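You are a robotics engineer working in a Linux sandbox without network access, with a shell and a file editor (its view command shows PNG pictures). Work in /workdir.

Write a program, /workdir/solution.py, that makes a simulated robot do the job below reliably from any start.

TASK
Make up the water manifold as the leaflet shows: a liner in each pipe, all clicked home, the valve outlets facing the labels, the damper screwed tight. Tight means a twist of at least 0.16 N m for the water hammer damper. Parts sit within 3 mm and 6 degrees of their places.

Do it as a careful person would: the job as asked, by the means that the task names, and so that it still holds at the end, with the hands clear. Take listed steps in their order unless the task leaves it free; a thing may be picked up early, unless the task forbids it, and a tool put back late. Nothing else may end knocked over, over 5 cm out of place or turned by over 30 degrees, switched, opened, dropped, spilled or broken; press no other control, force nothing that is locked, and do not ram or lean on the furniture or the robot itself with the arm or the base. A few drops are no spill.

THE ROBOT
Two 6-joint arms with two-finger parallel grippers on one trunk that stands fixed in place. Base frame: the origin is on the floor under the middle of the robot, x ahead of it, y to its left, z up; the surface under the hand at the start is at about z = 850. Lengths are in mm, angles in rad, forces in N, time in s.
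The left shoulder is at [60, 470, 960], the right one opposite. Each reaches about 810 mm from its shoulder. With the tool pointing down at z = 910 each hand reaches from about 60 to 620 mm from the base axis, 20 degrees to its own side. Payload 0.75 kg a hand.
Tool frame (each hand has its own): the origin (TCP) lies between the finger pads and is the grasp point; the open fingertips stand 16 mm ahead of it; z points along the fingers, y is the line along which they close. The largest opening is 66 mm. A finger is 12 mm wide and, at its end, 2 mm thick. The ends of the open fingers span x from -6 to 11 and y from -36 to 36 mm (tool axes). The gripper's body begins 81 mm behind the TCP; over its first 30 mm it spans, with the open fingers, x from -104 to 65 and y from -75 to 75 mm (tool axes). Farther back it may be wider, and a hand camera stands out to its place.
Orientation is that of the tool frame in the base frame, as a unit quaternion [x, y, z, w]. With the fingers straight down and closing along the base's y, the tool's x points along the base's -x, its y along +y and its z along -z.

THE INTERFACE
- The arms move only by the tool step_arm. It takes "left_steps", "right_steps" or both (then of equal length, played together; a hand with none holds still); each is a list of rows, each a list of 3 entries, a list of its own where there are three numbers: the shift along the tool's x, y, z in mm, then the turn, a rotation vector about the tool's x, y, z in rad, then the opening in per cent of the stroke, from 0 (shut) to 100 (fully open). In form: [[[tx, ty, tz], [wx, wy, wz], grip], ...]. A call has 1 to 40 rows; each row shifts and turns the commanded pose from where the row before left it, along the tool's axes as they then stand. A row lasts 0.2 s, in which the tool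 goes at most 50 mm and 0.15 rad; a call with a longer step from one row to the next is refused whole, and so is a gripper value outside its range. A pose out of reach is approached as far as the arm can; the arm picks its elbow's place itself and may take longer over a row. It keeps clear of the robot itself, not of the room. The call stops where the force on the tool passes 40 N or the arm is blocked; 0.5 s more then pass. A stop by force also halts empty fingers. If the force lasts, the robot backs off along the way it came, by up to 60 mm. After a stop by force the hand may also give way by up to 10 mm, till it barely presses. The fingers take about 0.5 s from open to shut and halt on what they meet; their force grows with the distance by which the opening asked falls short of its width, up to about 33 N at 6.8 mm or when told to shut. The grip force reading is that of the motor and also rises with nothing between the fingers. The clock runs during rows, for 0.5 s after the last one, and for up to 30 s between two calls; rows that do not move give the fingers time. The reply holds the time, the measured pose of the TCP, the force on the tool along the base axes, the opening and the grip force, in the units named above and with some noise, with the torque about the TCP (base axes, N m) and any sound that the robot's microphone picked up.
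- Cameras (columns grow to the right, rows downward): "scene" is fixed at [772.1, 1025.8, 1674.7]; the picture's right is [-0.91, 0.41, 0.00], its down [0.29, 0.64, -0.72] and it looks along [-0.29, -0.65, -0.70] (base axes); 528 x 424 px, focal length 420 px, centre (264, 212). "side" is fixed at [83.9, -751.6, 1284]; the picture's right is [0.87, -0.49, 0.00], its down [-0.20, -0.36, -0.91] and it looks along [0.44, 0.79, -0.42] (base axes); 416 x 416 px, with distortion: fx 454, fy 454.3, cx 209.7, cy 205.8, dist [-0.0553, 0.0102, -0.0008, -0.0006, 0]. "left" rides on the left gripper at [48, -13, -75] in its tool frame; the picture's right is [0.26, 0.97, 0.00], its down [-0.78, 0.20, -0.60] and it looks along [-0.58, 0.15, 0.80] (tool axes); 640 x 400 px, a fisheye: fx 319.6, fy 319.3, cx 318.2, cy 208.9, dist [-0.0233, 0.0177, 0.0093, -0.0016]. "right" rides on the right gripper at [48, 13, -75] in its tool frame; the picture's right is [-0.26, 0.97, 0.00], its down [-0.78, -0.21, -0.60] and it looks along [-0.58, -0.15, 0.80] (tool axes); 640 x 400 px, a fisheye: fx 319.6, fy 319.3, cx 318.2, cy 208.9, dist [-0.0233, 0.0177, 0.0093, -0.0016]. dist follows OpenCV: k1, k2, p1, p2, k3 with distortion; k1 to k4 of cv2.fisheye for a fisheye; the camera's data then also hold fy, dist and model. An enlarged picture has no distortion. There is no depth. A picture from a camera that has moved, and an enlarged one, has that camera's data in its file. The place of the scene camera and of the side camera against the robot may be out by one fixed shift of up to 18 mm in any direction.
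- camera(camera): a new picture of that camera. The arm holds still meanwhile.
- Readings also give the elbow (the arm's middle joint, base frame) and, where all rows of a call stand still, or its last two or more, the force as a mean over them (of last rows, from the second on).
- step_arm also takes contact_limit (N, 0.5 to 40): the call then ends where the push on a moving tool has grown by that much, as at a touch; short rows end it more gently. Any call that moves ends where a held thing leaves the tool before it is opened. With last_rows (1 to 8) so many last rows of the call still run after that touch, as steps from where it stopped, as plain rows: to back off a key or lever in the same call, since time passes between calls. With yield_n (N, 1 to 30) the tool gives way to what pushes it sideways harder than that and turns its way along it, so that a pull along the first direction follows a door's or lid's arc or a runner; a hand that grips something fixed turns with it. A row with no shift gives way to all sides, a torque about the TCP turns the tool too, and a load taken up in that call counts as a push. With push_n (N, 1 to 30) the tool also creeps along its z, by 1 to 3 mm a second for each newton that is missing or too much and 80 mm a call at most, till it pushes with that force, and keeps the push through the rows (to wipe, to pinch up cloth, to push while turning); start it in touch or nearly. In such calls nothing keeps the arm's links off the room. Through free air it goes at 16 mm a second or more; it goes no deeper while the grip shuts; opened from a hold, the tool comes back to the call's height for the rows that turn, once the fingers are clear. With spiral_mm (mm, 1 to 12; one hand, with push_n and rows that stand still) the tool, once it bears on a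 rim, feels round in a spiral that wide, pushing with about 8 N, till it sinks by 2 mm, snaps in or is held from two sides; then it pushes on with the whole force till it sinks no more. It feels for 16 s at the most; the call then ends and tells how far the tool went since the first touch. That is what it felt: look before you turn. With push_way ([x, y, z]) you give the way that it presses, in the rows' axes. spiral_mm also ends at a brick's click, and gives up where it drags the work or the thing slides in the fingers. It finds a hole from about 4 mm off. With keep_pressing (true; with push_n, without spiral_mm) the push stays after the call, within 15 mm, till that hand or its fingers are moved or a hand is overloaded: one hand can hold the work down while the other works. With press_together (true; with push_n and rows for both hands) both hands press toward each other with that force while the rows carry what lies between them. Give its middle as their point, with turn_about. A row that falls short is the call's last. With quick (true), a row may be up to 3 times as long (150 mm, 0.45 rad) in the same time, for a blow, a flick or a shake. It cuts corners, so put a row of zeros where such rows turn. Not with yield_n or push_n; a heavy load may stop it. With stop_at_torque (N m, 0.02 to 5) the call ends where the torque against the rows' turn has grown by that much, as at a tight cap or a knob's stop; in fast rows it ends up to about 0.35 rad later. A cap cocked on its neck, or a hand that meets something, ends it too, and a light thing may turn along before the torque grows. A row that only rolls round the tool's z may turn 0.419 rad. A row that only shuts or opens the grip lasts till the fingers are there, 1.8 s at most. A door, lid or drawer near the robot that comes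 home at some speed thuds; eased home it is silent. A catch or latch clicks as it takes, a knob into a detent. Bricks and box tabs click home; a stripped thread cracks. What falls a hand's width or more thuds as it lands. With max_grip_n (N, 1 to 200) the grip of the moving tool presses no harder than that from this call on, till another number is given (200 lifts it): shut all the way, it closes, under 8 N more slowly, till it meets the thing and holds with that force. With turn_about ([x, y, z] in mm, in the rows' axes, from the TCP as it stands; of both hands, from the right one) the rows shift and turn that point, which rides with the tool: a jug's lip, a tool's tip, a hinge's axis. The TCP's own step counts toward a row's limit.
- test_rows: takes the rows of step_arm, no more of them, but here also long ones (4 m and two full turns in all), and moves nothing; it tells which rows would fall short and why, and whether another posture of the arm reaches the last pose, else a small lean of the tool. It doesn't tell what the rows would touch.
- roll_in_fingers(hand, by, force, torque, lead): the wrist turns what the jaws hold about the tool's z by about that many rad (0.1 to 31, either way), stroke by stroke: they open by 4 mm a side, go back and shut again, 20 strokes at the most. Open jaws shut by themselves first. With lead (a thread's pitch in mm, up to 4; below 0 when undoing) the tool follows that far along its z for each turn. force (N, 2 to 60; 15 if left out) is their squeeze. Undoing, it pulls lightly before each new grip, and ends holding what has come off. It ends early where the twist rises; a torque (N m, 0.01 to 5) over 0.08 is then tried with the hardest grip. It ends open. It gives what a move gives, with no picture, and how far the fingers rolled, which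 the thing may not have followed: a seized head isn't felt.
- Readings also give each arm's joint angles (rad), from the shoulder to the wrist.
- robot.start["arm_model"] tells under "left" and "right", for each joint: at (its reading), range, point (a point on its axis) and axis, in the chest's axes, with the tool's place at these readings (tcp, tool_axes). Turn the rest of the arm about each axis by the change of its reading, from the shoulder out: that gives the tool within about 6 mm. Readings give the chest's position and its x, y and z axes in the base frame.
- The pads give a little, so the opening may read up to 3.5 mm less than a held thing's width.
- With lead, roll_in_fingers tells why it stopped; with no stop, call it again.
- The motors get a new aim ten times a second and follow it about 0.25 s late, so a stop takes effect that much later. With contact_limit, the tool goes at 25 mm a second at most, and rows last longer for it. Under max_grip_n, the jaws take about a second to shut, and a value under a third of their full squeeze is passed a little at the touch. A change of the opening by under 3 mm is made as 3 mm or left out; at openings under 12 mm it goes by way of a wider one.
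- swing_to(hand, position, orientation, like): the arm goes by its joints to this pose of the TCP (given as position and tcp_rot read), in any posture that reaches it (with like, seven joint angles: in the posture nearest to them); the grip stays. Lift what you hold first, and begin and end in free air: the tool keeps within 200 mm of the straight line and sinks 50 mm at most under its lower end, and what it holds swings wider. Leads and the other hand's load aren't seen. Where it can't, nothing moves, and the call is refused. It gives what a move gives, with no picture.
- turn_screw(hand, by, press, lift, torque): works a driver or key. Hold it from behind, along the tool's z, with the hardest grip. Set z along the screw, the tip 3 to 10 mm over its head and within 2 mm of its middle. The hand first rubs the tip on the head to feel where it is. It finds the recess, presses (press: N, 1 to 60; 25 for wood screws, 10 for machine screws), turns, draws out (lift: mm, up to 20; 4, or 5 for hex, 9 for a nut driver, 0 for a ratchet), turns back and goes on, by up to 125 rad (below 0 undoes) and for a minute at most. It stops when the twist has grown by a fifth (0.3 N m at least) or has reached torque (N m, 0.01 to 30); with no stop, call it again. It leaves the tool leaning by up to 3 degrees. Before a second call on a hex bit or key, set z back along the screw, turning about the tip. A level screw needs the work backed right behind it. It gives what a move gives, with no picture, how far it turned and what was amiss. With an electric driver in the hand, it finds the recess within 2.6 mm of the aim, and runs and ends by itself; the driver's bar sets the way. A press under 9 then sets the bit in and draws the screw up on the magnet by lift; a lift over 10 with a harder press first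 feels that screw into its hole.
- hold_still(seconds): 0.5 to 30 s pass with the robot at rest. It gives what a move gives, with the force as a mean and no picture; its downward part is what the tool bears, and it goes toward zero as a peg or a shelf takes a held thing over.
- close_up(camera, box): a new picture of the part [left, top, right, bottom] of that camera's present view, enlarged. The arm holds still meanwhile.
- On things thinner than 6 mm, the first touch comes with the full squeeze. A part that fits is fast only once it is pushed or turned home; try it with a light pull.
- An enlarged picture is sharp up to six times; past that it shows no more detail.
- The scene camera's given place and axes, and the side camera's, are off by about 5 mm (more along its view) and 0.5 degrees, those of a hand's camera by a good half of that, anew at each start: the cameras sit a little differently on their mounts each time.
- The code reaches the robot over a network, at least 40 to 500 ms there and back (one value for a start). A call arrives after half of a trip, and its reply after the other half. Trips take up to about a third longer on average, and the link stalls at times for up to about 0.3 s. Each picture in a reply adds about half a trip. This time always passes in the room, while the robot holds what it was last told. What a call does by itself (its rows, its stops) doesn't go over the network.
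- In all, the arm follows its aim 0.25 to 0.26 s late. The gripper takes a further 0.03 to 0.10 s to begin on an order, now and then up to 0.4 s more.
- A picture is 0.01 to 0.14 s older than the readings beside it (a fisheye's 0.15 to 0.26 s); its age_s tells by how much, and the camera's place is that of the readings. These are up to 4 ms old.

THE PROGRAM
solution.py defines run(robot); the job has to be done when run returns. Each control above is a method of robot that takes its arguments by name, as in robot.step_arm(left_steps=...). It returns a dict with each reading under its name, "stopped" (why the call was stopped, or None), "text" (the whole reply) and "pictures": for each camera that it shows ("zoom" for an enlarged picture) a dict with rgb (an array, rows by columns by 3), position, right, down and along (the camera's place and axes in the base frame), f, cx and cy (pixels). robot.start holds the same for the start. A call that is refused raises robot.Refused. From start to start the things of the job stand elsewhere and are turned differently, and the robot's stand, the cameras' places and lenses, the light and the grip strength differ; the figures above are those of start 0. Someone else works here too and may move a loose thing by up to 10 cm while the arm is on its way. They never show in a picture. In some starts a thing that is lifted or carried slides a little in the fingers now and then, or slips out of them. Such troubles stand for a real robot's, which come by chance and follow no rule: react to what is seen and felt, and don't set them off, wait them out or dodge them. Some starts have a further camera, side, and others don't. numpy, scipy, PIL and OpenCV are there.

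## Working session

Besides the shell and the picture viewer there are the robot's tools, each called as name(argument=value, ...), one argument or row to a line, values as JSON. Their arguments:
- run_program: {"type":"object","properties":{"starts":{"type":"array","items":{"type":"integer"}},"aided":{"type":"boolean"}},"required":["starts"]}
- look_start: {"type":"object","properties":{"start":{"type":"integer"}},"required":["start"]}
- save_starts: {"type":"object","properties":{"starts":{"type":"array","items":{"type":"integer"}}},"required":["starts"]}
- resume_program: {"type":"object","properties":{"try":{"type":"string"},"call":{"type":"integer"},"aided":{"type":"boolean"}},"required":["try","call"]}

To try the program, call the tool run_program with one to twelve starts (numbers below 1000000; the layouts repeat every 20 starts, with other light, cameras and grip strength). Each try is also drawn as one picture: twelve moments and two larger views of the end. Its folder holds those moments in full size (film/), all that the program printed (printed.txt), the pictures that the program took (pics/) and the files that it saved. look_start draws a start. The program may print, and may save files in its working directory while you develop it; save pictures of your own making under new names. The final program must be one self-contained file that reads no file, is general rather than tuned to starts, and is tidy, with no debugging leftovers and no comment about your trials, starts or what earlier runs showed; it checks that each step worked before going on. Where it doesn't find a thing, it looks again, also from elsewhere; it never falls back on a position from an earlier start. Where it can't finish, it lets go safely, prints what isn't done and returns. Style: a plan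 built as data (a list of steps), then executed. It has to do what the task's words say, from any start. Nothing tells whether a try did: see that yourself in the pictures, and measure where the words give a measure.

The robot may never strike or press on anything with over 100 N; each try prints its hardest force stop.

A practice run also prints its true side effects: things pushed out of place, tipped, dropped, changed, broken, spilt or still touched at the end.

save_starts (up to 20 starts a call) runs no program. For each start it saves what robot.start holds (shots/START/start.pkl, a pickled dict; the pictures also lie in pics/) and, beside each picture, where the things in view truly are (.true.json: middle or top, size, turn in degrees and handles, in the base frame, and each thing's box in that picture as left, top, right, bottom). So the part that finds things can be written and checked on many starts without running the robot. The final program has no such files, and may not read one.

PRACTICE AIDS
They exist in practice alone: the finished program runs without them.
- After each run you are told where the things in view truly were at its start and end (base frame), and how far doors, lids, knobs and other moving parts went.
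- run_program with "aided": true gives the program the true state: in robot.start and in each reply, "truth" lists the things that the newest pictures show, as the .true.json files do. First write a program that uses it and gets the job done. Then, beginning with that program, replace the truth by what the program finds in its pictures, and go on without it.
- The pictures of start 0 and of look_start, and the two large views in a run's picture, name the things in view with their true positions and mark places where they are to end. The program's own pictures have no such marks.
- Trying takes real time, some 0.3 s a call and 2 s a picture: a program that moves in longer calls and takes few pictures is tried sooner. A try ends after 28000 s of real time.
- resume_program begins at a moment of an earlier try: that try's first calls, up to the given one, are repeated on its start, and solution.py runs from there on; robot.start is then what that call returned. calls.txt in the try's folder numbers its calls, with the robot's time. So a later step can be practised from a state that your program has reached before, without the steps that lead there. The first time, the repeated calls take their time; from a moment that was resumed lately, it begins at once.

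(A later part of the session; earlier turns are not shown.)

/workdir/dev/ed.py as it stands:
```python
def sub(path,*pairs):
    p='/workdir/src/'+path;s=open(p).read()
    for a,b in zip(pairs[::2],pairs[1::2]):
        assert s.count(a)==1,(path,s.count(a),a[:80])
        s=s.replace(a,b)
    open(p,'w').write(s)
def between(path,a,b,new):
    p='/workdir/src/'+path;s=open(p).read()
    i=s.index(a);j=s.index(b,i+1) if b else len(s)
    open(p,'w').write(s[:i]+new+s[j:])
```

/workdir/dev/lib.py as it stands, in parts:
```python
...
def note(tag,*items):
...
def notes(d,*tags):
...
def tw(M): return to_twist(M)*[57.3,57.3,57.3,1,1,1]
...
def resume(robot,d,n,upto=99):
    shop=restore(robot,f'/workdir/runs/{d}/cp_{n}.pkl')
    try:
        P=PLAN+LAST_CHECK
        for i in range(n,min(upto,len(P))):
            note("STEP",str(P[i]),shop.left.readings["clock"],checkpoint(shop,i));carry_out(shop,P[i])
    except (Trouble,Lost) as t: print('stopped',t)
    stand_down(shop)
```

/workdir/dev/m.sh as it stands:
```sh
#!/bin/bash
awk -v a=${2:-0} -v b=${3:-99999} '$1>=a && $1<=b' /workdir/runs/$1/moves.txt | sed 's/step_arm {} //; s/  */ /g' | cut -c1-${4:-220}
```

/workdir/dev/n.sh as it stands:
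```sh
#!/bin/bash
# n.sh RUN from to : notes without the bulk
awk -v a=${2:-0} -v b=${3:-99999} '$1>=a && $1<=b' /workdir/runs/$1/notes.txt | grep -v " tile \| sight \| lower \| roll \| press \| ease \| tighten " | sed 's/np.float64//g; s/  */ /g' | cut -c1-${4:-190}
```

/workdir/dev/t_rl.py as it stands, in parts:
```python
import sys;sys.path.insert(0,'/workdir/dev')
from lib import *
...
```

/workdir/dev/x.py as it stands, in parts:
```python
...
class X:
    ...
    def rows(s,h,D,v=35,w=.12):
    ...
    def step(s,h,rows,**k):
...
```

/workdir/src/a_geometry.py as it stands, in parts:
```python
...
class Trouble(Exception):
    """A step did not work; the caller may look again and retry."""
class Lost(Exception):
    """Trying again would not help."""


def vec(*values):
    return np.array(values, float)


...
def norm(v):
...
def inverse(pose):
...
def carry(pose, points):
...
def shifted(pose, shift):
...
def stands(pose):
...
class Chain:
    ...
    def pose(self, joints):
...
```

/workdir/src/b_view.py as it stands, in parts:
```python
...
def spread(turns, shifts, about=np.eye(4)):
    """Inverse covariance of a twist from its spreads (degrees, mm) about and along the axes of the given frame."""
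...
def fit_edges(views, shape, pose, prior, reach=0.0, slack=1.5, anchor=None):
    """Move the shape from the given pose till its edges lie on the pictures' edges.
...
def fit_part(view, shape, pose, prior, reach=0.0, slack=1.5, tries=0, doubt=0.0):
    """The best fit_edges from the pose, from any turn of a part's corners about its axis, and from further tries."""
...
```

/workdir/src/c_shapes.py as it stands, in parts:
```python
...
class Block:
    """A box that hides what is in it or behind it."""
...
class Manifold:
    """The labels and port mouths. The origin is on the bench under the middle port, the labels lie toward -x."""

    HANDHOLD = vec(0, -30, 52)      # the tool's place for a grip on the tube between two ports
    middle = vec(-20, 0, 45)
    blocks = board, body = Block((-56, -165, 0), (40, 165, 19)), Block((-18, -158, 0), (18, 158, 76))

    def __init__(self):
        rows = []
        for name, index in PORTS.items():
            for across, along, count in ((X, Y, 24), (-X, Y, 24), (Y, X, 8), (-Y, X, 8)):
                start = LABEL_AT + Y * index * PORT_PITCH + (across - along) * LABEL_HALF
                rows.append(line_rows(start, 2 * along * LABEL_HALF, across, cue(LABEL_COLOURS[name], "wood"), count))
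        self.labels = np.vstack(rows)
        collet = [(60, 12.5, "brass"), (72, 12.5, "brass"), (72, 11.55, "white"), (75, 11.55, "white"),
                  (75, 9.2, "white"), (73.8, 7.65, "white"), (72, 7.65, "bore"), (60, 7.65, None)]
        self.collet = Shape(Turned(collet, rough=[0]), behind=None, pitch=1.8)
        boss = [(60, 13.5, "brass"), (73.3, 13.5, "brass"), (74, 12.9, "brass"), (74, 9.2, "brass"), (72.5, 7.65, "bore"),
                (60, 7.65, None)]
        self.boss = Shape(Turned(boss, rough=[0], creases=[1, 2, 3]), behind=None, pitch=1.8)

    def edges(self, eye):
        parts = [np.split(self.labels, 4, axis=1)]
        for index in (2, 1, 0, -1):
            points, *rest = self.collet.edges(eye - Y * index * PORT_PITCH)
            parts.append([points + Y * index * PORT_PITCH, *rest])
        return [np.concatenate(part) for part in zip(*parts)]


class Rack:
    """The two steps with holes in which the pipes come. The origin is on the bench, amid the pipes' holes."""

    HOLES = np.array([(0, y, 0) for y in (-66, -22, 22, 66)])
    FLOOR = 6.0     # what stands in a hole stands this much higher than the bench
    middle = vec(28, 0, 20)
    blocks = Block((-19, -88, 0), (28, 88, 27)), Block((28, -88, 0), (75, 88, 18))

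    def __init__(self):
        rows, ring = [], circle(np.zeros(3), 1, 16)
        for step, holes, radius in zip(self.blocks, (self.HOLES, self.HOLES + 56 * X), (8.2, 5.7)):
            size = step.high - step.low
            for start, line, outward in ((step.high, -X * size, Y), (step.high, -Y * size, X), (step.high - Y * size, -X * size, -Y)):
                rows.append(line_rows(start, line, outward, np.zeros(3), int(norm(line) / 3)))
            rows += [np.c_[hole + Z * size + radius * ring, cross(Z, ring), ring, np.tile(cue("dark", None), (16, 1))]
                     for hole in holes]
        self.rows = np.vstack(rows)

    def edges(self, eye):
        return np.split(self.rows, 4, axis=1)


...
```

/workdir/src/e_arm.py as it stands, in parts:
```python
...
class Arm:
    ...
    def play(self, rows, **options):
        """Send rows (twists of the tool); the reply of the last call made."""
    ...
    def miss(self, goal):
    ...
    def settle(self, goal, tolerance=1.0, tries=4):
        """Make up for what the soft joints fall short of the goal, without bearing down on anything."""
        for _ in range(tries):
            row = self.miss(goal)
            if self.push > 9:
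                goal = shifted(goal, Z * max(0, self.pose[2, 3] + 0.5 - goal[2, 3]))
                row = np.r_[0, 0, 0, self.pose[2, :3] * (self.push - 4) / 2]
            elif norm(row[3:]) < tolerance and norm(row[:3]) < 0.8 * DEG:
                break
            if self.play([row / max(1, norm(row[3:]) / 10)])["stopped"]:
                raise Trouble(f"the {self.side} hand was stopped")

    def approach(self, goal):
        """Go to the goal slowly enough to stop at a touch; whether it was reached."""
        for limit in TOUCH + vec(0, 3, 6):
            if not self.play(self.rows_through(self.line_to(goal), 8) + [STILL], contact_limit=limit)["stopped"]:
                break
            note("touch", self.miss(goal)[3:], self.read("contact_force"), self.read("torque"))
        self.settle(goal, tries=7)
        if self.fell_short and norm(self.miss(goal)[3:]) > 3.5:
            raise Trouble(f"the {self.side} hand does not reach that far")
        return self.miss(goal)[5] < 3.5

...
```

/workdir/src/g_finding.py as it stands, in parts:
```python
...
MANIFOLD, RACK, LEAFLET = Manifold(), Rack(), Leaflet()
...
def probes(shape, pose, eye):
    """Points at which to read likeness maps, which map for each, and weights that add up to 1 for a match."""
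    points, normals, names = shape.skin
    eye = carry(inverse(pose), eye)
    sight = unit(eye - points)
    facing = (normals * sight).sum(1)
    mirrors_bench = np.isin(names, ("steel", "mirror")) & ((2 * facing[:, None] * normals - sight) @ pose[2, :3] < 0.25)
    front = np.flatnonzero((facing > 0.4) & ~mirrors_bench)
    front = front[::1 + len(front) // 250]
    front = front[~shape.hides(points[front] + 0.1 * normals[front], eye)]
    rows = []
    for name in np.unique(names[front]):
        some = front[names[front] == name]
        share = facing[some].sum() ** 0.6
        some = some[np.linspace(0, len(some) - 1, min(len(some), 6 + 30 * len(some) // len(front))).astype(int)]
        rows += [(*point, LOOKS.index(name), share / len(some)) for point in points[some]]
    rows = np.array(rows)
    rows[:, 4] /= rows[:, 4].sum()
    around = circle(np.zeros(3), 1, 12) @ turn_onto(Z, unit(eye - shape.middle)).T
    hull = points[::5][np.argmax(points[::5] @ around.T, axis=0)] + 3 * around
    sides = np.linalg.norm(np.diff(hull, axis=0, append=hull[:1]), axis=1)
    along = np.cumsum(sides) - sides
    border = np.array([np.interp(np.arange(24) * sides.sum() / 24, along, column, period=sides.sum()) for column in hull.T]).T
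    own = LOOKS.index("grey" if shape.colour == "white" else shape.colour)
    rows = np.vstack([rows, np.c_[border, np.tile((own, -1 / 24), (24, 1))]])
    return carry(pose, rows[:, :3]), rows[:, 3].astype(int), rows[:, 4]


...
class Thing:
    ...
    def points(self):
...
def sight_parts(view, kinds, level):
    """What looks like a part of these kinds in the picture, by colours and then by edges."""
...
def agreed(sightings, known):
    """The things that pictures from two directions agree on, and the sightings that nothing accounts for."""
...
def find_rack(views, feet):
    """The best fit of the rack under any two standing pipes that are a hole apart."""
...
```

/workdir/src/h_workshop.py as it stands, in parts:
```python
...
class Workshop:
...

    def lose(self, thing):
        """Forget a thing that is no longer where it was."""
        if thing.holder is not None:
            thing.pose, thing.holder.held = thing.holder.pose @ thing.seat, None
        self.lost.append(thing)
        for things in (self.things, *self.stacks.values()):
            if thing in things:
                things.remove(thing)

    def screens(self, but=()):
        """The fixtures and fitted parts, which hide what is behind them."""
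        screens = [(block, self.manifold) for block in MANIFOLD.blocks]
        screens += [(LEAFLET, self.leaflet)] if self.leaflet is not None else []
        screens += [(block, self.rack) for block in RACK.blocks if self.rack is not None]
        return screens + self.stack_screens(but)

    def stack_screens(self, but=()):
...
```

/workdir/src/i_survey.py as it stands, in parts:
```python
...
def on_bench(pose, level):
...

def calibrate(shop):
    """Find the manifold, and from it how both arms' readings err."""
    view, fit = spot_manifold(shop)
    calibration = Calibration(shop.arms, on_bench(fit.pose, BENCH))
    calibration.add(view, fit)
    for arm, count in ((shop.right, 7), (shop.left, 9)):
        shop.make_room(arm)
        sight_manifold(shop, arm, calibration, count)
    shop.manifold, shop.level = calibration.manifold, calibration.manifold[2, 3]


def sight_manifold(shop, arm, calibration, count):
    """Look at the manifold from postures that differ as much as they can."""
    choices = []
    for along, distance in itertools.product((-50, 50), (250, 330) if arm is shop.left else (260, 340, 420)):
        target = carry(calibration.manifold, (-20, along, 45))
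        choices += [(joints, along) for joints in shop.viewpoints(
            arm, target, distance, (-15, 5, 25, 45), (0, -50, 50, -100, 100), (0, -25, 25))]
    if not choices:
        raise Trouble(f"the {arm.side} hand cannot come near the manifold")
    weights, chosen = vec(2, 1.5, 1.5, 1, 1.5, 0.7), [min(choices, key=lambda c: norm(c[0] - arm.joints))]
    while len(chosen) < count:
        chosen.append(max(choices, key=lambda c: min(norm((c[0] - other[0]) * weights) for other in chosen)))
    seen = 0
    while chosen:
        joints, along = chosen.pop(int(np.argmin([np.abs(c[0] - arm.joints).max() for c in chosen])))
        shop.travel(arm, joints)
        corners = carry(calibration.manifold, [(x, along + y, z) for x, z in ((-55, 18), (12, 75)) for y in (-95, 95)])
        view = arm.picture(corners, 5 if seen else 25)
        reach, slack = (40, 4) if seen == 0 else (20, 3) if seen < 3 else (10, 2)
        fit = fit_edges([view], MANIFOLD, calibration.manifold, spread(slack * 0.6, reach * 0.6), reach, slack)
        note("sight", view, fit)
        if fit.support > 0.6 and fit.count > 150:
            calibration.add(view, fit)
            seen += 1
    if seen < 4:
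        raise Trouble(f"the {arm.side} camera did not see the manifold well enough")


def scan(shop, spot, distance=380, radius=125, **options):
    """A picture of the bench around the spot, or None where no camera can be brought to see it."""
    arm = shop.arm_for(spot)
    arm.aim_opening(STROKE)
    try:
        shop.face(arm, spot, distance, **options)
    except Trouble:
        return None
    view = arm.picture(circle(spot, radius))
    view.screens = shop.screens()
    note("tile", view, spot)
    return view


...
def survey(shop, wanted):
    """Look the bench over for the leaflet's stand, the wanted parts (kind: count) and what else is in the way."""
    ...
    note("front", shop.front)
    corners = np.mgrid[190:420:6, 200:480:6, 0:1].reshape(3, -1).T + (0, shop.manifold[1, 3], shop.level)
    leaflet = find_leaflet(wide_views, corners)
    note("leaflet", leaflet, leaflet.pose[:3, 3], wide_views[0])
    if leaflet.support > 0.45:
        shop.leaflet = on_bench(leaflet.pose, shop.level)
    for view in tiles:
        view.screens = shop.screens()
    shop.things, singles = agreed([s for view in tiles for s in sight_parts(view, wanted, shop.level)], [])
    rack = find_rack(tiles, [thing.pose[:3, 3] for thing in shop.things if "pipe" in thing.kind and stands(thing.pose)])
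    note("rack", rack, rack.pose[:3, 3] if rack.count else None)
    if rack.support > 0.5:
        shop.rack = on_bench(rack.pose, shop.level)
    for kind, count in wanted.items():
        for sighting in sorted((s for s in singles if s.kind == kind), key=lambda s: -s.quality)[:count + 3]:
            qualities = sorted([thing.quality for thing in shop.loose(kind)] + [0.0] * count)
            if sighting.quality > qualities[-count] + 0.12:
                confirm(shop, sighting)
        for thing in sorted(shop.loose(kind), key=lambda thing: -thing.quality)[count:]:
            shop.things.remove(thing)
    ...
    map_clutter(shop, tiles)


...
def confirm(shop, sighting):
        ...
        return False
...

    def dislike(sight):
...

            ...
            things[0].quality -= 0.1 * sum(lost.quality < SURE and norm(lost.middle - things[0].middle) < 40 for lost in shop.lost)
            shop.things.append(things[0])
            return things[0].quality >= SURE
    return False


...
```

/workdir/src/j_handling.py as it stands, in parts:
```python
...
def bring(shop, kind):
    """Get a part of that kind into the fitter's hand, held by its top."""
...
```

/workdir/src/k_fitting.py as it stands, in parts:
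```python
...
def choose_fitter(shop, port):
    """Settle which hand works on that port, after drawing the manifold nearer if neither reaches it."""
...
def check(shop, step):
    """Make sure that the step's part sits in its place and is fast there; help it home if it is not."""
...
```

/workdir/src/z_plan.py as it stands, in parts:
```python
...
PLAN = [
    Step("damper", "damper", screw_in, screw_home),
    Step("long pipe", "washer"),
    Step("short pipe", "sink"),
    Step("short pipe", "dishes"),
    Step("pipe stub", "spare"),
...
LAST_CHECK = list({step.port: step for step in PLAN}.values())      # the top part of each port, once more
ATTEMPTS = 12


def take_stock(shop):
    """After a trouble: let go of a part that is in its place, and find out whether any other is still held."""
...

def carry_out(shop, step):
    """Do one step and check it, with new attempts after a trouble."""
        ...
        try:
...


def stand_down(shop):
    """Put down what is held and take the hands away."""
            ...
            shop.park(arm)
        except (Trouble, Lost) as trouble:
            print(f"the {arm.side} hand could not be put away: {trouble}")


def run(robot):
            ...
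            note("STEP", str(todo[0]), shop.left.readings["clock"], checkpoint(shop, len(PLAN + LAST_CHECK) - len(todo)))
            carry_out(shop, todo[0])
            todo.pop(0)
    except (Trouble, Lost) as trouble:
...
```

```bash
cd /workdir; cp -r src src_029; cat > /tmp/e.py <<'E'
import sys; sys.path.insert(0,'/workdir/dev')
from ed import *
sub('a_geometry.py','''    """Trying again would not help."""
''','''    """Trying again would not help."""


# A computation that fails on an odd picture counts as a trouble, too.
TROUBLES = (Trouble, ArithmeticError, LookupError, ValueError, cv2.error)
''')
sub('c_shapes.py','''    middle = vec(-20, 0, 45)
''','''    middle, spins = vec(-20, 0, 45), [0.0]
''','''    blocks = Block((-19, -88, 0), (28, 88, 27)), Block((28, -88, 0), (75, 88, 18))
''','''    blocks = pipe_step, liner_step = Block((-19, -88, 0), (28, 88, 27)), Block((28, -88, 0), (75, 88, 18))
''')
sub('g_finding.py','''    rows = np.array(rows)
    rows[:, 4] /=''','''    rows = np.reshape(rows, (-1, 5))
    rows[:, 4] /=''')
sub('h_workshop.py','''        return screens + self.stack_screens(but)
''','''        return [screen for screen in screens if screen[0] not in but] + self.stack_screens(but)
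''','''    def lose(self, thing):''','''    def add(self, thing):
        """Note a thing that has been found; one that stands in the rack stands on the rack's floor."""
        if self.rack is not None and stands(thing.pose):
            if np.all(np.abs(carry(inverse(self.rack), thing.middle) - RACK.middle)[:2] < (40, 80)):
                thing.pose = shifted(thing.pose, Z * (self.level + RACK.FLOOR - thing.points[:, 2].min()))
        self.things.append(thing)

    def lose(self, thing):''')
sub('i_survey.py','''        fit = fit_edges([view], MANIFOLD, calibration.manifold, spread(slack * 0.6, reach * 0.6), reach, slack)
''','''        fit = fit_part(view, MANIFOLD, calibration.manifold, spread(slack * 0.8, reach * 0.6), reach, slack, tries=reach // 2)
        fit = fit_edges([view], MANIFOLD, fit.pose, spread(3, 10))
''','''    view.screens = shop.screens()
    note("tile", view, spot)''','''    view.screens = shop.screens(but=[RACK.liner_step])
    note("tile", view, spot)''',
'''    shop.things, singles = agreed([s for view in tiles for s in sight_parts(view, wanted, shop.level)], [])
    rack = find_rack(tiles, [thing.pose[:3, 3] for thing in shop.things if "pipe" in thing.kind and stands(thing.pose)])
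''','''    things, singles = agreed([s for view in tiles for s in sight_parts(view, wanted, shop.level)], shop.things)
    rack = find_rack(tiles, [thing.pose[:3, 3] for thing in things if "pipe" in thing.kind and stands(thing.pose)])
''','''        shop.rack = on_bench(rack.pose, shop.level)
''','''        shop.rack = on_bench(rack.pose, shop.level)
    for thing in things:
        shop.add(thing)
''','''            shop.things.append(things[0])
''','''            shop.add(things[0])
''')
between('z_plan.py','def carry_out(shop, step):','def stand_down','''def attempt(title, work, times):
    """Do some work, with new attempts after a trouble."""
    for _ in range(times):
        try:
            return work()
        except TROUBLES as trouble:
            print(f"{title}: {trouble}")
            note("TROUBLE", str(title), repr(trouble), __import__("traceback").format_exc()[-300:] * (not isinstance(trouble, Trouble)))
    raise Lost(f"{times} attempts failed at: {title}")


def carry_out(shop, step):
    """Do one step, unless an earlier attempt has done it, and check it."""
    stack = shop.stacks[step.port]
    take_stock(shop)
    choose_fitter(shop, step.port)
    if not stack or stack[-1].kind != step.part:
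        step.action(shop, step.port, bring(shop, step.part))
    check(shop, step)


''')
sub('z_plan.py','''ATTEMPTS = 12
''','','''        except (Trouble, Lost) as trouble:
            print(f"the {arm.side}''','''        except (Lost, *TROUBLES) as trouble:
            print(f"the {arm.side}''','''        calibrate(shop)
        survey(shop, Counter(step.part for step in PLAN))
''','''        attempt("finding the manifold", lambda: calibrate(shop), 3)
        attempt("finding the parts", lambda: survey(shop, Counter(step.part for step in PLAN)), 3)
''','''            carry_out(shop, todo[0])
''','''            attempt(todo[0], lambda: carry_out(shop, todo[0]), 12)
''','''    except (Trouble, Lost) as trouble:
        print(f"stopped''','''    except Lost as trouble:
        print(f"stopped''')
E
python3 /tmp/e.py; sed -i 's/checkpoint(shop,i));carry_out(shop,P\[i\])/checkpoint(shop,i));attempt(P[i],lambda:carry_out(shop,P[i]),12)/' dev/lib.py
cat > dev/t_sight.py <<'E'
import sys;sys.path.insert(0,'/workdir/dev')
from lib import *
for d in sys.argv[1:]:
    N=notes(d,'spot','sight')
    first=on_bench([it for n,t,it in N if t=='spot'][0][1].pose,850)
    out=[]
    for n,tag,it in N:
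        if tag!='sight': continue
        v,f=it[:2]
        g=fit_part(v,MANIFOLD,first,spread(3.2,24),40,4,tries=20)
        g=fit_edges([v],MANIFOLD,g.pose,spread(3,10))
        out.append(f'{f.support:.2f}>{g.support:.2f}({norm(tw(inverse(f.pose)@g.pose)[3:]):.1f})')
    print(d,*out)
E
python3 dev/t_sight.py runs/029_start17 runs/029_start10 runs/029_start15 runs/029_start18;  grep -h -B3 -A3 " blocked " runs/028_start6/notes.txt runs/029_start1[01]/notes.txt | cut -c1-200
```

```text
runs/029_start17 0.42>0.86(26.5) 0.46>0.86(29.2) 0.47>0.86(29.6) 0.47>0.82(17.3) 0.91>0.86(0.0) 0.95>0.91(0.7) 0.93>0.91(0.5)
runs/029_start10 0.78>0.74(1.6) 0.74>0.69(0.7) 0.79>0.77(2.0) 0.82>0.75(2.2) 0.78>0.74(0.5) 0.78>0.75(0.2) 0.74>0.71(0.3) 0.89>0.84(0.2) 0.90>0.85(0.1) 0.86>0.81(0.4) 0.89>0.83(0.2) 0.88>0.84(0.2) 0.87>0.84(0.3) 0.77>0.74(0.1) 0.92>0.87(0.1) 0.92>0.88(0.9)
406 inspect view fit 0.96/80 stop end [ 0.16 -1.61 -0.    0.48 -0.86  0.32] [0.96, 0.67]
407 inspect view fit 0.89/93 stop end [-0.15  0.98 -0.    0.62  0.28 -0.48] [0.89, 0.67]
408 touch [-3.51 -2.16 12.01] [-1.6, -0.6, -0.6] [0.15, -0.12, -0.04]
409 blocked [-2.   -0.68 10.39] [0.13, -0.13, -0.03] [-1.5, -0.6, -1.0] [ 0.98  0.19 -0.  ]
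410 TROUBLE stop end on the spare port a finger met something beside the stop end
411 hold stop end [ 422.74 -168.87  863.18] right side 180 -25 24 23 30.00 17.54
412 inspect view fit 0.89/106 stop end [-0.63 -1.06  0.01 -0.29  0.24  0.99] [0.89, 0.55]
--
381 touch [-0.09  0.33  4.55] [-1.6, 1.2, 4.0] [-0.23, -0.18, 0.01]
382 touch [-0.94 -0.08  4.53] [-1.5, 1.0, 3.7] [-0.24, -0.17, 0.05]
383 touch [-0.86 -0.18  4.52] [-1.5, 1.8, 3.3] [-0.24, -0.13, 0.02]
384 blocked [-0.63 -0.58  5.26] [-0.02, -0.01, -0.01] [-0.3, -0.4, 2.7] [ 0.26 -0.97  0.01]
385 TROUBLE liner on the spare port a finger met something beside the liner
386 hold liner [225.34 393.96 867.05] left top 105 0 0 29 30.00 24.44
387 inspect view fit 0.87/132 liner [ 0.66  0.04  0.58 -0.12 -0.6   1.25] [0.87, 0.54]
388 inspect view fit 0.85/128 liner [ 0.5  -0.26  0.45  0.11  0.02 -0.78] [0.85, 0.52]
389 blocked [ 0.21 -0.51  4.35] [-0.03, -0.18, -0.03] [2.9, 0.1, -3.0] [-0.97 -0.25  0.  ]
390 TROUBLE liner on the spare port a finger met something beside the liner
391 hold liner [225.27 393.12 867.52] left top 0 8 0 29 19.00 29.03
392 inspect view fit 0.97/110 liner [ 0.48 -0.63  0.23 -1.13  1.04  2.16] [0.97, 0.51]
--
64 inspect view fit 0.87/182 damper [ 0.41  0.33 -0.18 -0.27  0.51 -0.16] [0.87]
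65 touch [-1.92 -4.23 14.3 ] [1.8, -3.1, -1.1] [-0.03, 0.08, 0.01]
66 touch [-0.29 -1.44  5.94] [2.0, -6.3, 0.9] [0.03, 0.11, 0.03]
67 blocked [-0.25 -3.31 10.52] [-0.24, -0.08, -0.02] [-5.3, 14.2, -1.7] [-0.   -0.98  0.22]
68 TROUBLE damper on the damper port a finger met something beside the damper
69 hold damper [ 257.78 -119.65  865.92] left side 180 16 12 36 37.00 20.00
70 inspect view fit 0.81/192 damper [0.38 0.14 0.48 0.06 0.03 0.43] [0.81]
--
530 inspect view fit 0.91/190 valve [-0.36  0.24  1.86 -0.   -0.35 -0.31] [0.91]
531 touch [ 4.03  3.56 23.19] [-5.9, 4.1, -2.8] [-0.02, -0.23, 0.12]
532 touch [ 2.03  3.05 -0.36] [-7.9, 5.6, -1.6] [-0.16, -0.17, 0.1]
533 blocked [-2.04 -1.26  4.59] [-0.04, 0.06, 0.02] [-1.6, 0.7, 0.8] [-0.91 -0.06  0.4 ]
534 TROUBLE valve on the washer port a finger met something beside the valve
535 hold valve [409.99  22.56 863.11] left side 0 -16 -24 7 30.00 34.08
536 inspect view fit 0.83/209 valve [-0.14  0.21 -0.65 -0.94 -0.33  0.06] [0.83]Traceback (most recent call last):
  File "/workdir/dev/t_sight.py", line 5, in <module>
    first=on_bench([it for n,t,it in N if t=='spot'][0][1].pose,850)
  File "/workdir/src/i_survey.py", line 25, in on_bench
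    return frame(turn(Z * heading(pose[:3, 0])), np.r_[pose[:2, 3], level])
                                  ~~~~^^^^^^^
TypeError: 'NoneType' object is not subscriptable
```

```bash
cd /workdir; grep -n -B4 -A12 "contact_limit.*STOP" runs/028_start6/moves.txt | sed 's/step_arm {} //; s/  */ /g' | cut -c1-250 | tail -22; echo; grep -n -B2 -A10 "contact_limit.*STOP" runs/029_start11/moves.txt | sed 's/step_arm {} //; s/  */ /g' | cut -c1-250 | head -50; dev/n.sh 029_start11 60 64;  dev/n.sh 029_start11 520 531
```

```text
546-677 right 1 t 1107.8 [ 425.32 -185.74 894. ] F [1.3, 1.4, 2.2] op 34.5 0.0 head pan, tilt: [0.133, 1.063]
547-678 right 1 t 1109.0 [ 425.42 -187.23 893.51] F [-3.3, -2.1, -0.1] op 34.5 0.0 head pan, tilt: [0.133, 1.063]
548-679 right 1 t 1110.0 [ 425.5 -188.63 893.72] F [-4.6, -3.0, -0.3] op 34.5 0.0 head pan, tilt: [0.133, 1.063]
549-680 right 1 t 1111.2 [ 426.6 -187.82 894.76] F [-6.5, -4.6, -0.2] op 34.5 0.0 head pan, tilt: [0.133, 1.063]
550:682 right step_arm {'contact_limit': np.float64(13.0)} 6 t 1114.8 [ 427.57 -182.69 882.98] F [-1.6, -0.6, -0.6] op 34.5 0.1 STOP stopped in row 6 (right hand): the force on the tool changed by as much as was asked; the commanded pose now lies on 
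551-683 right step_arm {'contact_limit': np.float64(16.0)} 4 t 1116.6 [ 428.02 -181.31 881.49] F [-4.2, -1.1, 10.5] op 33.5 0.0 head pan, tilt: [0.133, 1.063]
552-684 right 1 t 1117.7 [ 427.51 -181.6 881.4 ] F [-3.5, -1.0, 6.1] op 34.0 0.0 head pan, tilt: [0.133, 1.063]
553-685 right 1 t 1118.8 [ 426.21 -185.68 880.98] F [-2.5, -0.3, 0.4] op 34.5 0.0 head pan, tilt: [0.133, 1.063]
554-686 right 1 t 1119.9 [ 425.91 -186.44 881.01] F [-1.4, -0.1, 1.7] op 34.5 0.1 head pan, tilt: [0.133, 1.063]
555-687 right 1 t 1121.1 [ 425.81 -186.55 880.91] F [-3.1, -2.9, 1.2] op 34.5 0.1 head pan, tilt: [0.133, 1.063]
556-688 right 1 t 1122.3 [ 425.15 -185.44 880.92] F [-1.8, -0.7, 1.2] op 34.5 0.1 head pan, tilt: [0.133, 1.063]
557-689 right 1 t 1123.5 [ 426.38 -184.15 881.17] F [-1.2, -1.2, 1.4] op 34.5 0.0 head pan, tilt: [0.133, 1.063]
558-690 right 1 t 1124.7 [ 426.37 -184.19 881.16] F [-1.5, -0.6, -1.0] op 34.5 0.0 head pan, tilt: [0.133, 1.063]
559-691 right 4 t 1126.5 [ 425.59 -188.65 906.77] F [0.7, 1.9, -4.6] op 34.5 0.0 head pan, tilt: [0.133, 1.063]
560-692 right 9 t 1130.0 [ 382.33 -133.54 968.81] F [-3.6, -7.1, -0.9] op 29.5 0.0 head pan, tilt: [0.133, 1.063]
561-693 right 2 t 1131.3 [ 384.36 -129.82 943.25] F [0.7, 0.2, 1.7] op 29.5 0.1 head pan, tilt: [0.133, 1.063]
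562-695 right step_arm {'contact_limit': np.float64(13.0)} 10 t 1136.4 [ 402.75 -149.57 893.88] F [0.3, 1.0, 2.3] op 29.5 0.1 head pan, tilt: [0.133, 1.063]

79-129 left 1 t 239.3 [ 251.13 -112.72 889.87] F [-1.1, 1.1, -3.7] op 48.1 0.0 head pan, tilt: [0.098, 0.782]
80-130 left 1 t 240.3 [ 251.08 -113.55 897.16] F [6.8, -18.5, 0.9] op 48.1 0.1 head pan, tilt: [0.098, 0.782]
81:132 left step_arm {'contact_limit': np.float64(13.0)} 5 t 243.3 [ 253.55 -118.87 888.68] F [1.8, -3.1, -1.1] op 48.1 0.0 STOP stopped in row 5 (left hand): the force on the tool changed by as much as was asked; the commanded pose now lies on the r
82:133 left step_arm {'contact_limit': np.float64(16.0)} 4 t 245.3 [ 252.04 -118.13 879.88] F [2.0, -6.3, 0.9] op 48.1 0.0 STOP stopped in row 4 (left hand): the force on the tool changed by as much as was asked; the commanded pose now lies on the ro
83-134 left step_arm {'contact_limit': np.float64(19.0)} 2 t 246.5 [ 251.63 -117.43 878.08] F [-2.4, 8.3, 0.8] op 48.1 0.0 head pan, tilt: [0.098, 0.782]
84-135 left 1 t 247.5 [ 251.85 -118.5 872.46] F [-5.8, 15.6, -0.6] op 48.1 0.0 head pan, tilt: [0.098, 0.782]
85-136 left 1 t 248.4 [ 251.61 -118.68 871.44] F [3.1, -10.8, 5.7] op 48.1 0.4 head pan, tilt: [0.098, 0.782]
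86-137 left 1 t 249.4 [ 251.63 -118.38 871.45] F [6.9, -15.4, 5.0] op 47.6 0.1 head pan, tilt: [0.098, 0.782]
87-138 left 1 t 250.4 [ 251.48 -118.29 871.44] F [3.0, -9.3, 0.4] op 47.8 0.1 head pan, tilt: [0.098, 0.782]
88-139 left 1 t 251.4 [ 251.46 -117.32 871.37] F [7.3, -18.7, 1.7] op 47.6 0.0 head pan, tilt: [0.098, 0.782]
89-140 left 1 t 252.4 [ 251.04 -115.6 871.28] F [-0.9, 0.4, -2.4] op 48.1 0.1 head pan, tilt: [0.098, 0.782]
90-141 left 1 t 253.4 [ 252. -118.96 884.76] F [-5.3, 14.2, -1.7] op 48.1 0.0 head pan, tilt: [0.098, 0.782]
91-142 left 4 t 255.0 [ 251.23 -111.27 902.68] F [6.2, -17.4, -0.6] op 48.1 0.1 head pan, tilt: [0.098, 0.782]
92-143 left 5 t 257.2 [ 227.64 -101.23 951.18] F [4.1, -17.4, 1.1] op 37.1 0.1 head pan, tilt: [0.098, 0.782]
--
99-151 left 1 t 267.3 [ 242.98 -112.16 887.94] F [3.1, -14.1, -0.3] op 37.1 0.1 head pan, tilt: [0.098, 0.782]
100-152 left 1 t 268.3 [ 243.48 -111.95 890.37] F [3.2, -13.5, -1.4] op 37.1 0.1 head pan, tilt: [0.098, 0.782]
101:154 left step_arm {'contact_limit': np.float64(13.0)} 5 t 270.9 [ 248.95 -120.08 892.45] F [1.9, -7.4, 1.3] op 37.1 0.3 STOP stopped in row 5 (left hand): the force on the tool changed by as much as was asked; the commanded pose now lies on the r
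102-155 left step_arm {'contact_limit': np.float64(16.0)} 5 t 272.8 [ 248.38 -118.4 879.6 ] F [-2.9, 9.9, -0.7] op 37.1 0.2 head pan, tilt: [0.098, 0.782]
103-156 left 1 t 273.8 [ 249.04 -117.61 871.94] F [-3.6, 13.3, -0.7] op 37.1 0.0 head pan, tilt: [0.098, 0.782]
104-157 left 1 t 274.8 [ 249.85 -117.8 872.51] F [-2.1, 7.5, -1.2] op 37.1 0.0 head pan, tilt: [0.098, 0.782]
105-158 left 1 t 275.8 [ 250.64 -117.64 872.86] F [-2.3, 9.4, -2.0] op 37.1 0.1 head pan, tilt: [0.098, 0.782]
106-159 left 1 t 276.9 [ 250.16 -119.19 877.02] F [-3.4, 9.4, 0.5] op 37.1 0.0 head pan, tilt: [0.098, 0.782]
107-160 left 1 t 277.9 [ 250.73 -119.13 875.05] F [0.0, -1.4, 2.0] op 37.1 0.1 head pan, tilt: [0.098, 0.782]
108-161 left 1 t 278.9 [ 250.65 -118.27 872.65] F [1.8, -7.3, 1.9] op 37.1 0.0 head pan, tilt: [0.098, 0.782]
109-162 left 1 t 279.9 [ 250.12 -118.3 872.62] F [-1.1, 4.8, -1.4] op 37.1 0.0 head pan, tilt: [0.098, 0.782]
110-163 left 1 t 281.0 [ 248.83 -118.83 872.74] F [1.6, -3.7, 0.7] op 30.7 33.4 head pan, tilt: [0.098, 0.782]
111-164 left 5 t 282.8 [ 247.41 -116.69 892.6 ] F [-0.2, 3.0, -4.3] op 30.7 33.1 head pan, tilt: [0.098, 0.782]
--
790-966 left 23 t 1418.8 [ 442.04 77.99 1076.57] F [-11.2, 7.0, -6.4] op 30.4 0.0 head pan, tilt: [0.098, 0.782]
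791-967 left 5 t 1420.6 [443.37 73.4 945.46] F [0.7, -0.7, 3.0] op 30.4 0.1 head pan, tilt: [0.098, 0.782]
792:969 left step_arm {'contact_limit': np.float64(13.0)} 10 t 1423.7 [432.75 68.74 911.37] F [-5.9, 4.1, -2.8] op 30.4 0.0 STOP stopped in row 5 (left hand): the force on the tool changed by as much as was asked; the commanded pose now lies on the r
793:970 left step_arm {'contact_limit': np.float64(16.0)} 6 t 1425.8 [423.42 59.97 891.49] F [-7.9, 5.6, -1.6] op 30.4 0.2 STOP stopped in row 6 (left hand): the force on the tool changed by as much as was asked; the commanded pose now lies on the ro
794-971 left step_arm {'contact_limit': np.float64(19.0)} 2 t 1426.9 [423.15 60.14 886.3 ] F [11.5, -8.3, -1.4] op 30.4 0.0 head pan, tilt: [0.098, 0.782]
795-972 left 1 t 1427.9 [421.86 58.43 891.84] F [13.6, -10.1, -1.1] op 30.4 0.0 head pan, tilt: [0.098, 0.782]
796-973 left 1 t 1428.8 [421.84 58.23 892.55] F [8.0, -6.9, -2.6] op 30.4 0.0 head pan, tilt: [0.098, 0.782]
797-974 left 1 t 1429.8 [421.06 57.49 894.57] F [11.3, -9.6, -1.2] op 30.4 0.0 head pan, tilt: [0.098, 0.782]
798-975 left 1 t 1430.7 [419.94 57.83 893.75] F [12.2, -9.5, -0.4] op 30.4 0.0 head pan, tilt: [0.098, 0.782]
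799-976 left 1 t 1431.7 [419.63 57.51 895.49] F [-4.0, 2.5, -2.4] op 30.4 0.1 head pan, tilt: [0.098, 0.782]
800-977 left 1 t 1432.7 [421.25 56.32 898.59] F [-6.5, 4.3, -1.1] op 30.4 0.2 head pan, tilt: [0.098, 0.782]
801-978 left 1 t 1433.7 [422.04 57.34 898.65] F [-1.6, 0.7, 0.8] op 30.4 0.0 head pan, tilt: [0.098, 0.782]
802-979 left 4 t 1435.2 [435.55 68.84 930.42] F [-11.9, 8.0, -1.8] op 30.4 0.0 head pan, tilt: [0.098, 0.782]
803-980 left 26 t 1441.9 [442.43 72.73 943.56] F [-3.3, 2.4, 0.6] op 30.4 0.1 head pan, tilt: [0.098, 0.782]
804:982 left step_arm {'contact_limit': np.float64(13.0)} 10 t 1445.1 [433.61 67.26 912.44] F [-8.5, 5.7, -2.9] op 30.4 0.0 STOP stopped in row 5 (left hand): the force on the tool changed by as much as was asked; the commanded pose now lies on the r
805:983 left step_arm {'contact_limit': np.float64(16.0)} 6 t 1447.1 [425.71 60.37 894.68] F [-9.3, 5.5, -1.7] op 30.4 0.1 STOP stopped in row 5 (left hand): the force on the tool changed by as much as was asked; the commanded pose now lies on the ro
806-984 left step_arm {'contact_limit': np.float64(19.0)} 2 t 1448.4 [422.95 58.22 885.26] F [12.3, -9.1, 0.1] op 30.4 0.2 head pan, tilt: [0.098, 0.782]
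807-985 left 1 t 1449.4 [421.89 56.82 891.43] F [7.6, -4.8, -1.7] op 30.4 0.1 head pan, tilt: [0.098, 0.782]
808-986 left 1 t 1450.4 [419.57 55.12 891.83] F [0.3, -1.2, -4.6] op 30.4 0.0 head pan, tilt: [0.098, 0.782]
809-987 left 1 t 1451.5 [420.16 54.32 896.92] F [9.9, -7.5, -1.8] op 30.4 0.0 head pan, tilt: [0.098, 0.782]
810-988 left 1 t 1452.5 [420.49 54.25 896.52] F [13.1, -10.6, -0.4] op 30.4 0.1 head pan, tilt: [0.098, 0.782]
62 hold damper [ 259.64 -120.27 866.45] left side 180 0 12 36 48.00 4.24
63 inspect view fit 0.88/188 damper [-0.34 -0.26 -0.16 1.03 -0.35 -1.69] [0.88]
64 inspect view fit 0.87/182 damper [ 0.41 0.33 -0.18 -0.27 0.51 -0.16] [0.87]
526 base view fit 0.86/301 [0.24 0.5 0.16 0.24 0.85 0.49]
527 fitted view fit 0.79/201 valve [ 0.17 0.6 -0.21 0.84 -0.19 0.09] [0.79, 0.79, 0.38, 0.29] True
528 STEP valve on the washer port 1411.70 cp 12 call 965
529 hold valve [409.9 22.25 863.27] left side 180 16 24 7 30.00 14.36
530 inspect view fit 0.91/190 valve [-0.36 0.24 1.86 -0. -0.35 -0.31] [0.91]
531 touch [ 4.03 3.56 23.19] [-5.9, 4.1, -2.8] [-0.02, -0.23, 0.12]
```

```bash
cd /workdir; cat > /tmp/e.py <<'E'
import sys; sys.path.insert(0,'/workdir/dev')
from ed import *
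sub('e_arm.py','''        """Make up for what the soft joints fall short of the goal, without bearing down on anything."""
        for _ in range(tries):
            row = self.miss(goal)
''','''        """Make up for what the soft joints fall short of the goal, without bearing down on anything."""
        for _ in range(tries):
            row = self.miss(goal)
''','''        self.settle(goal, tries=7)
        if self.fell_short''','''        gaps = [self.miss(goal)[5]]
        for tries in (3, 4, 4, 4):
            self.settle(goal, tries=tries)
            gaps.append(self.miss(goal)[5])
            if len(gaps) > 2 and (gaps[-1] < 3.5 or min(gaps) > 3.5):       # a hand that was deeper before is not held up
                break
        if self.fell_short''')
E
python3 /tmp/e.py; sed -n '/def approach/,/def give/p' src/e_arm.py; python3 -c "
import sys;sys.path.insert(0,'/workdir/dev')
import lib"
```

```text
    def approach(self, goal):
        """Go to the goal slowly enough to stop at a touch; whether it was reached."""
        for limit in TOUCH + vec(0, 3, 6):
            if not self.play(self.rows_through(self.line_to(goal), 8) + [STILL], contact_limit=limit)["stopped"]:
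                break
            note("touch", self.miss(goal)[3:], self.read("contact_force"), self.read("torque"))
        gaps = [self.miss(goal)[5]]
        for tries in (3, 4, 4, 4):
            self.settle(goal, tries=tries)
            gaps.append(self.miss(goal)[5])
            if len(gaps) > 2 and (gaps[-1] < 3.5 or min(gaps) > 3.5):       # a hand that was deeper before is not held up
                break
        if self.fell_short and norm(self.miss(goal)[3:]) > 3.5:
            raise Trouble(f"the {self.side} hand does not reach that far")
        return self.miss(goal)[5] < 3.5

    def give(self, point, force):
```

```bash
cd /workdir; cat > /tmp/e.py <<'E'
import sys; sys.path.insert(0,'/workdir/dev')
from ed import *
between('e_arm.py','    def settle(','    def approach','''    def settle(self, goal, tolerance=1.0, tries=4):
        """Make up for what the soft joints fall short of the goal, without bearing down on anything.

        Gives the least distance, along the fingers, by which the hand stood back from the goal meanwhile.
        """
        aim, least = goal, self.miss(goal)[5]
        for _ in range(tries):
            row = self.miss(aim)
            if self.push > 9:
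                aim = shifted(aim, Z * max(0, self.pose[2, 3] + 0.5 - aim[2, 3]))
                row = np.r_[0, 0, 0, self.pose[2, :3] * (self.push - 4) / 2]
            elif norm(row[3:]) < tolerance and norm(row[:3]) < 0.8 * DEG:
                break
            if self.play([row / max(1, norm(row[3:]) / 10)])["stopped"]:
                raise Trouble(f"the {self.side} hand was stopped")
            least = min(least, self.miss(goal)[5])
        return least

''')
between('e_arm.py','        gaps = [','        if self.fell_short and','''        for _ in range(3):
            if self.settle(goal, tries=7) > 3.5 or self.miss(goal)[5] < 3.5:
                break
''')
E
python3 /tmp/e.py; python3 -c "
import sys;sys.path.insert(0,'/workdir/dev')
import lib"; cat solution.py
```

```text
import sys; sys.path.insert(0,'/workdir/dev')
from lib import *
```

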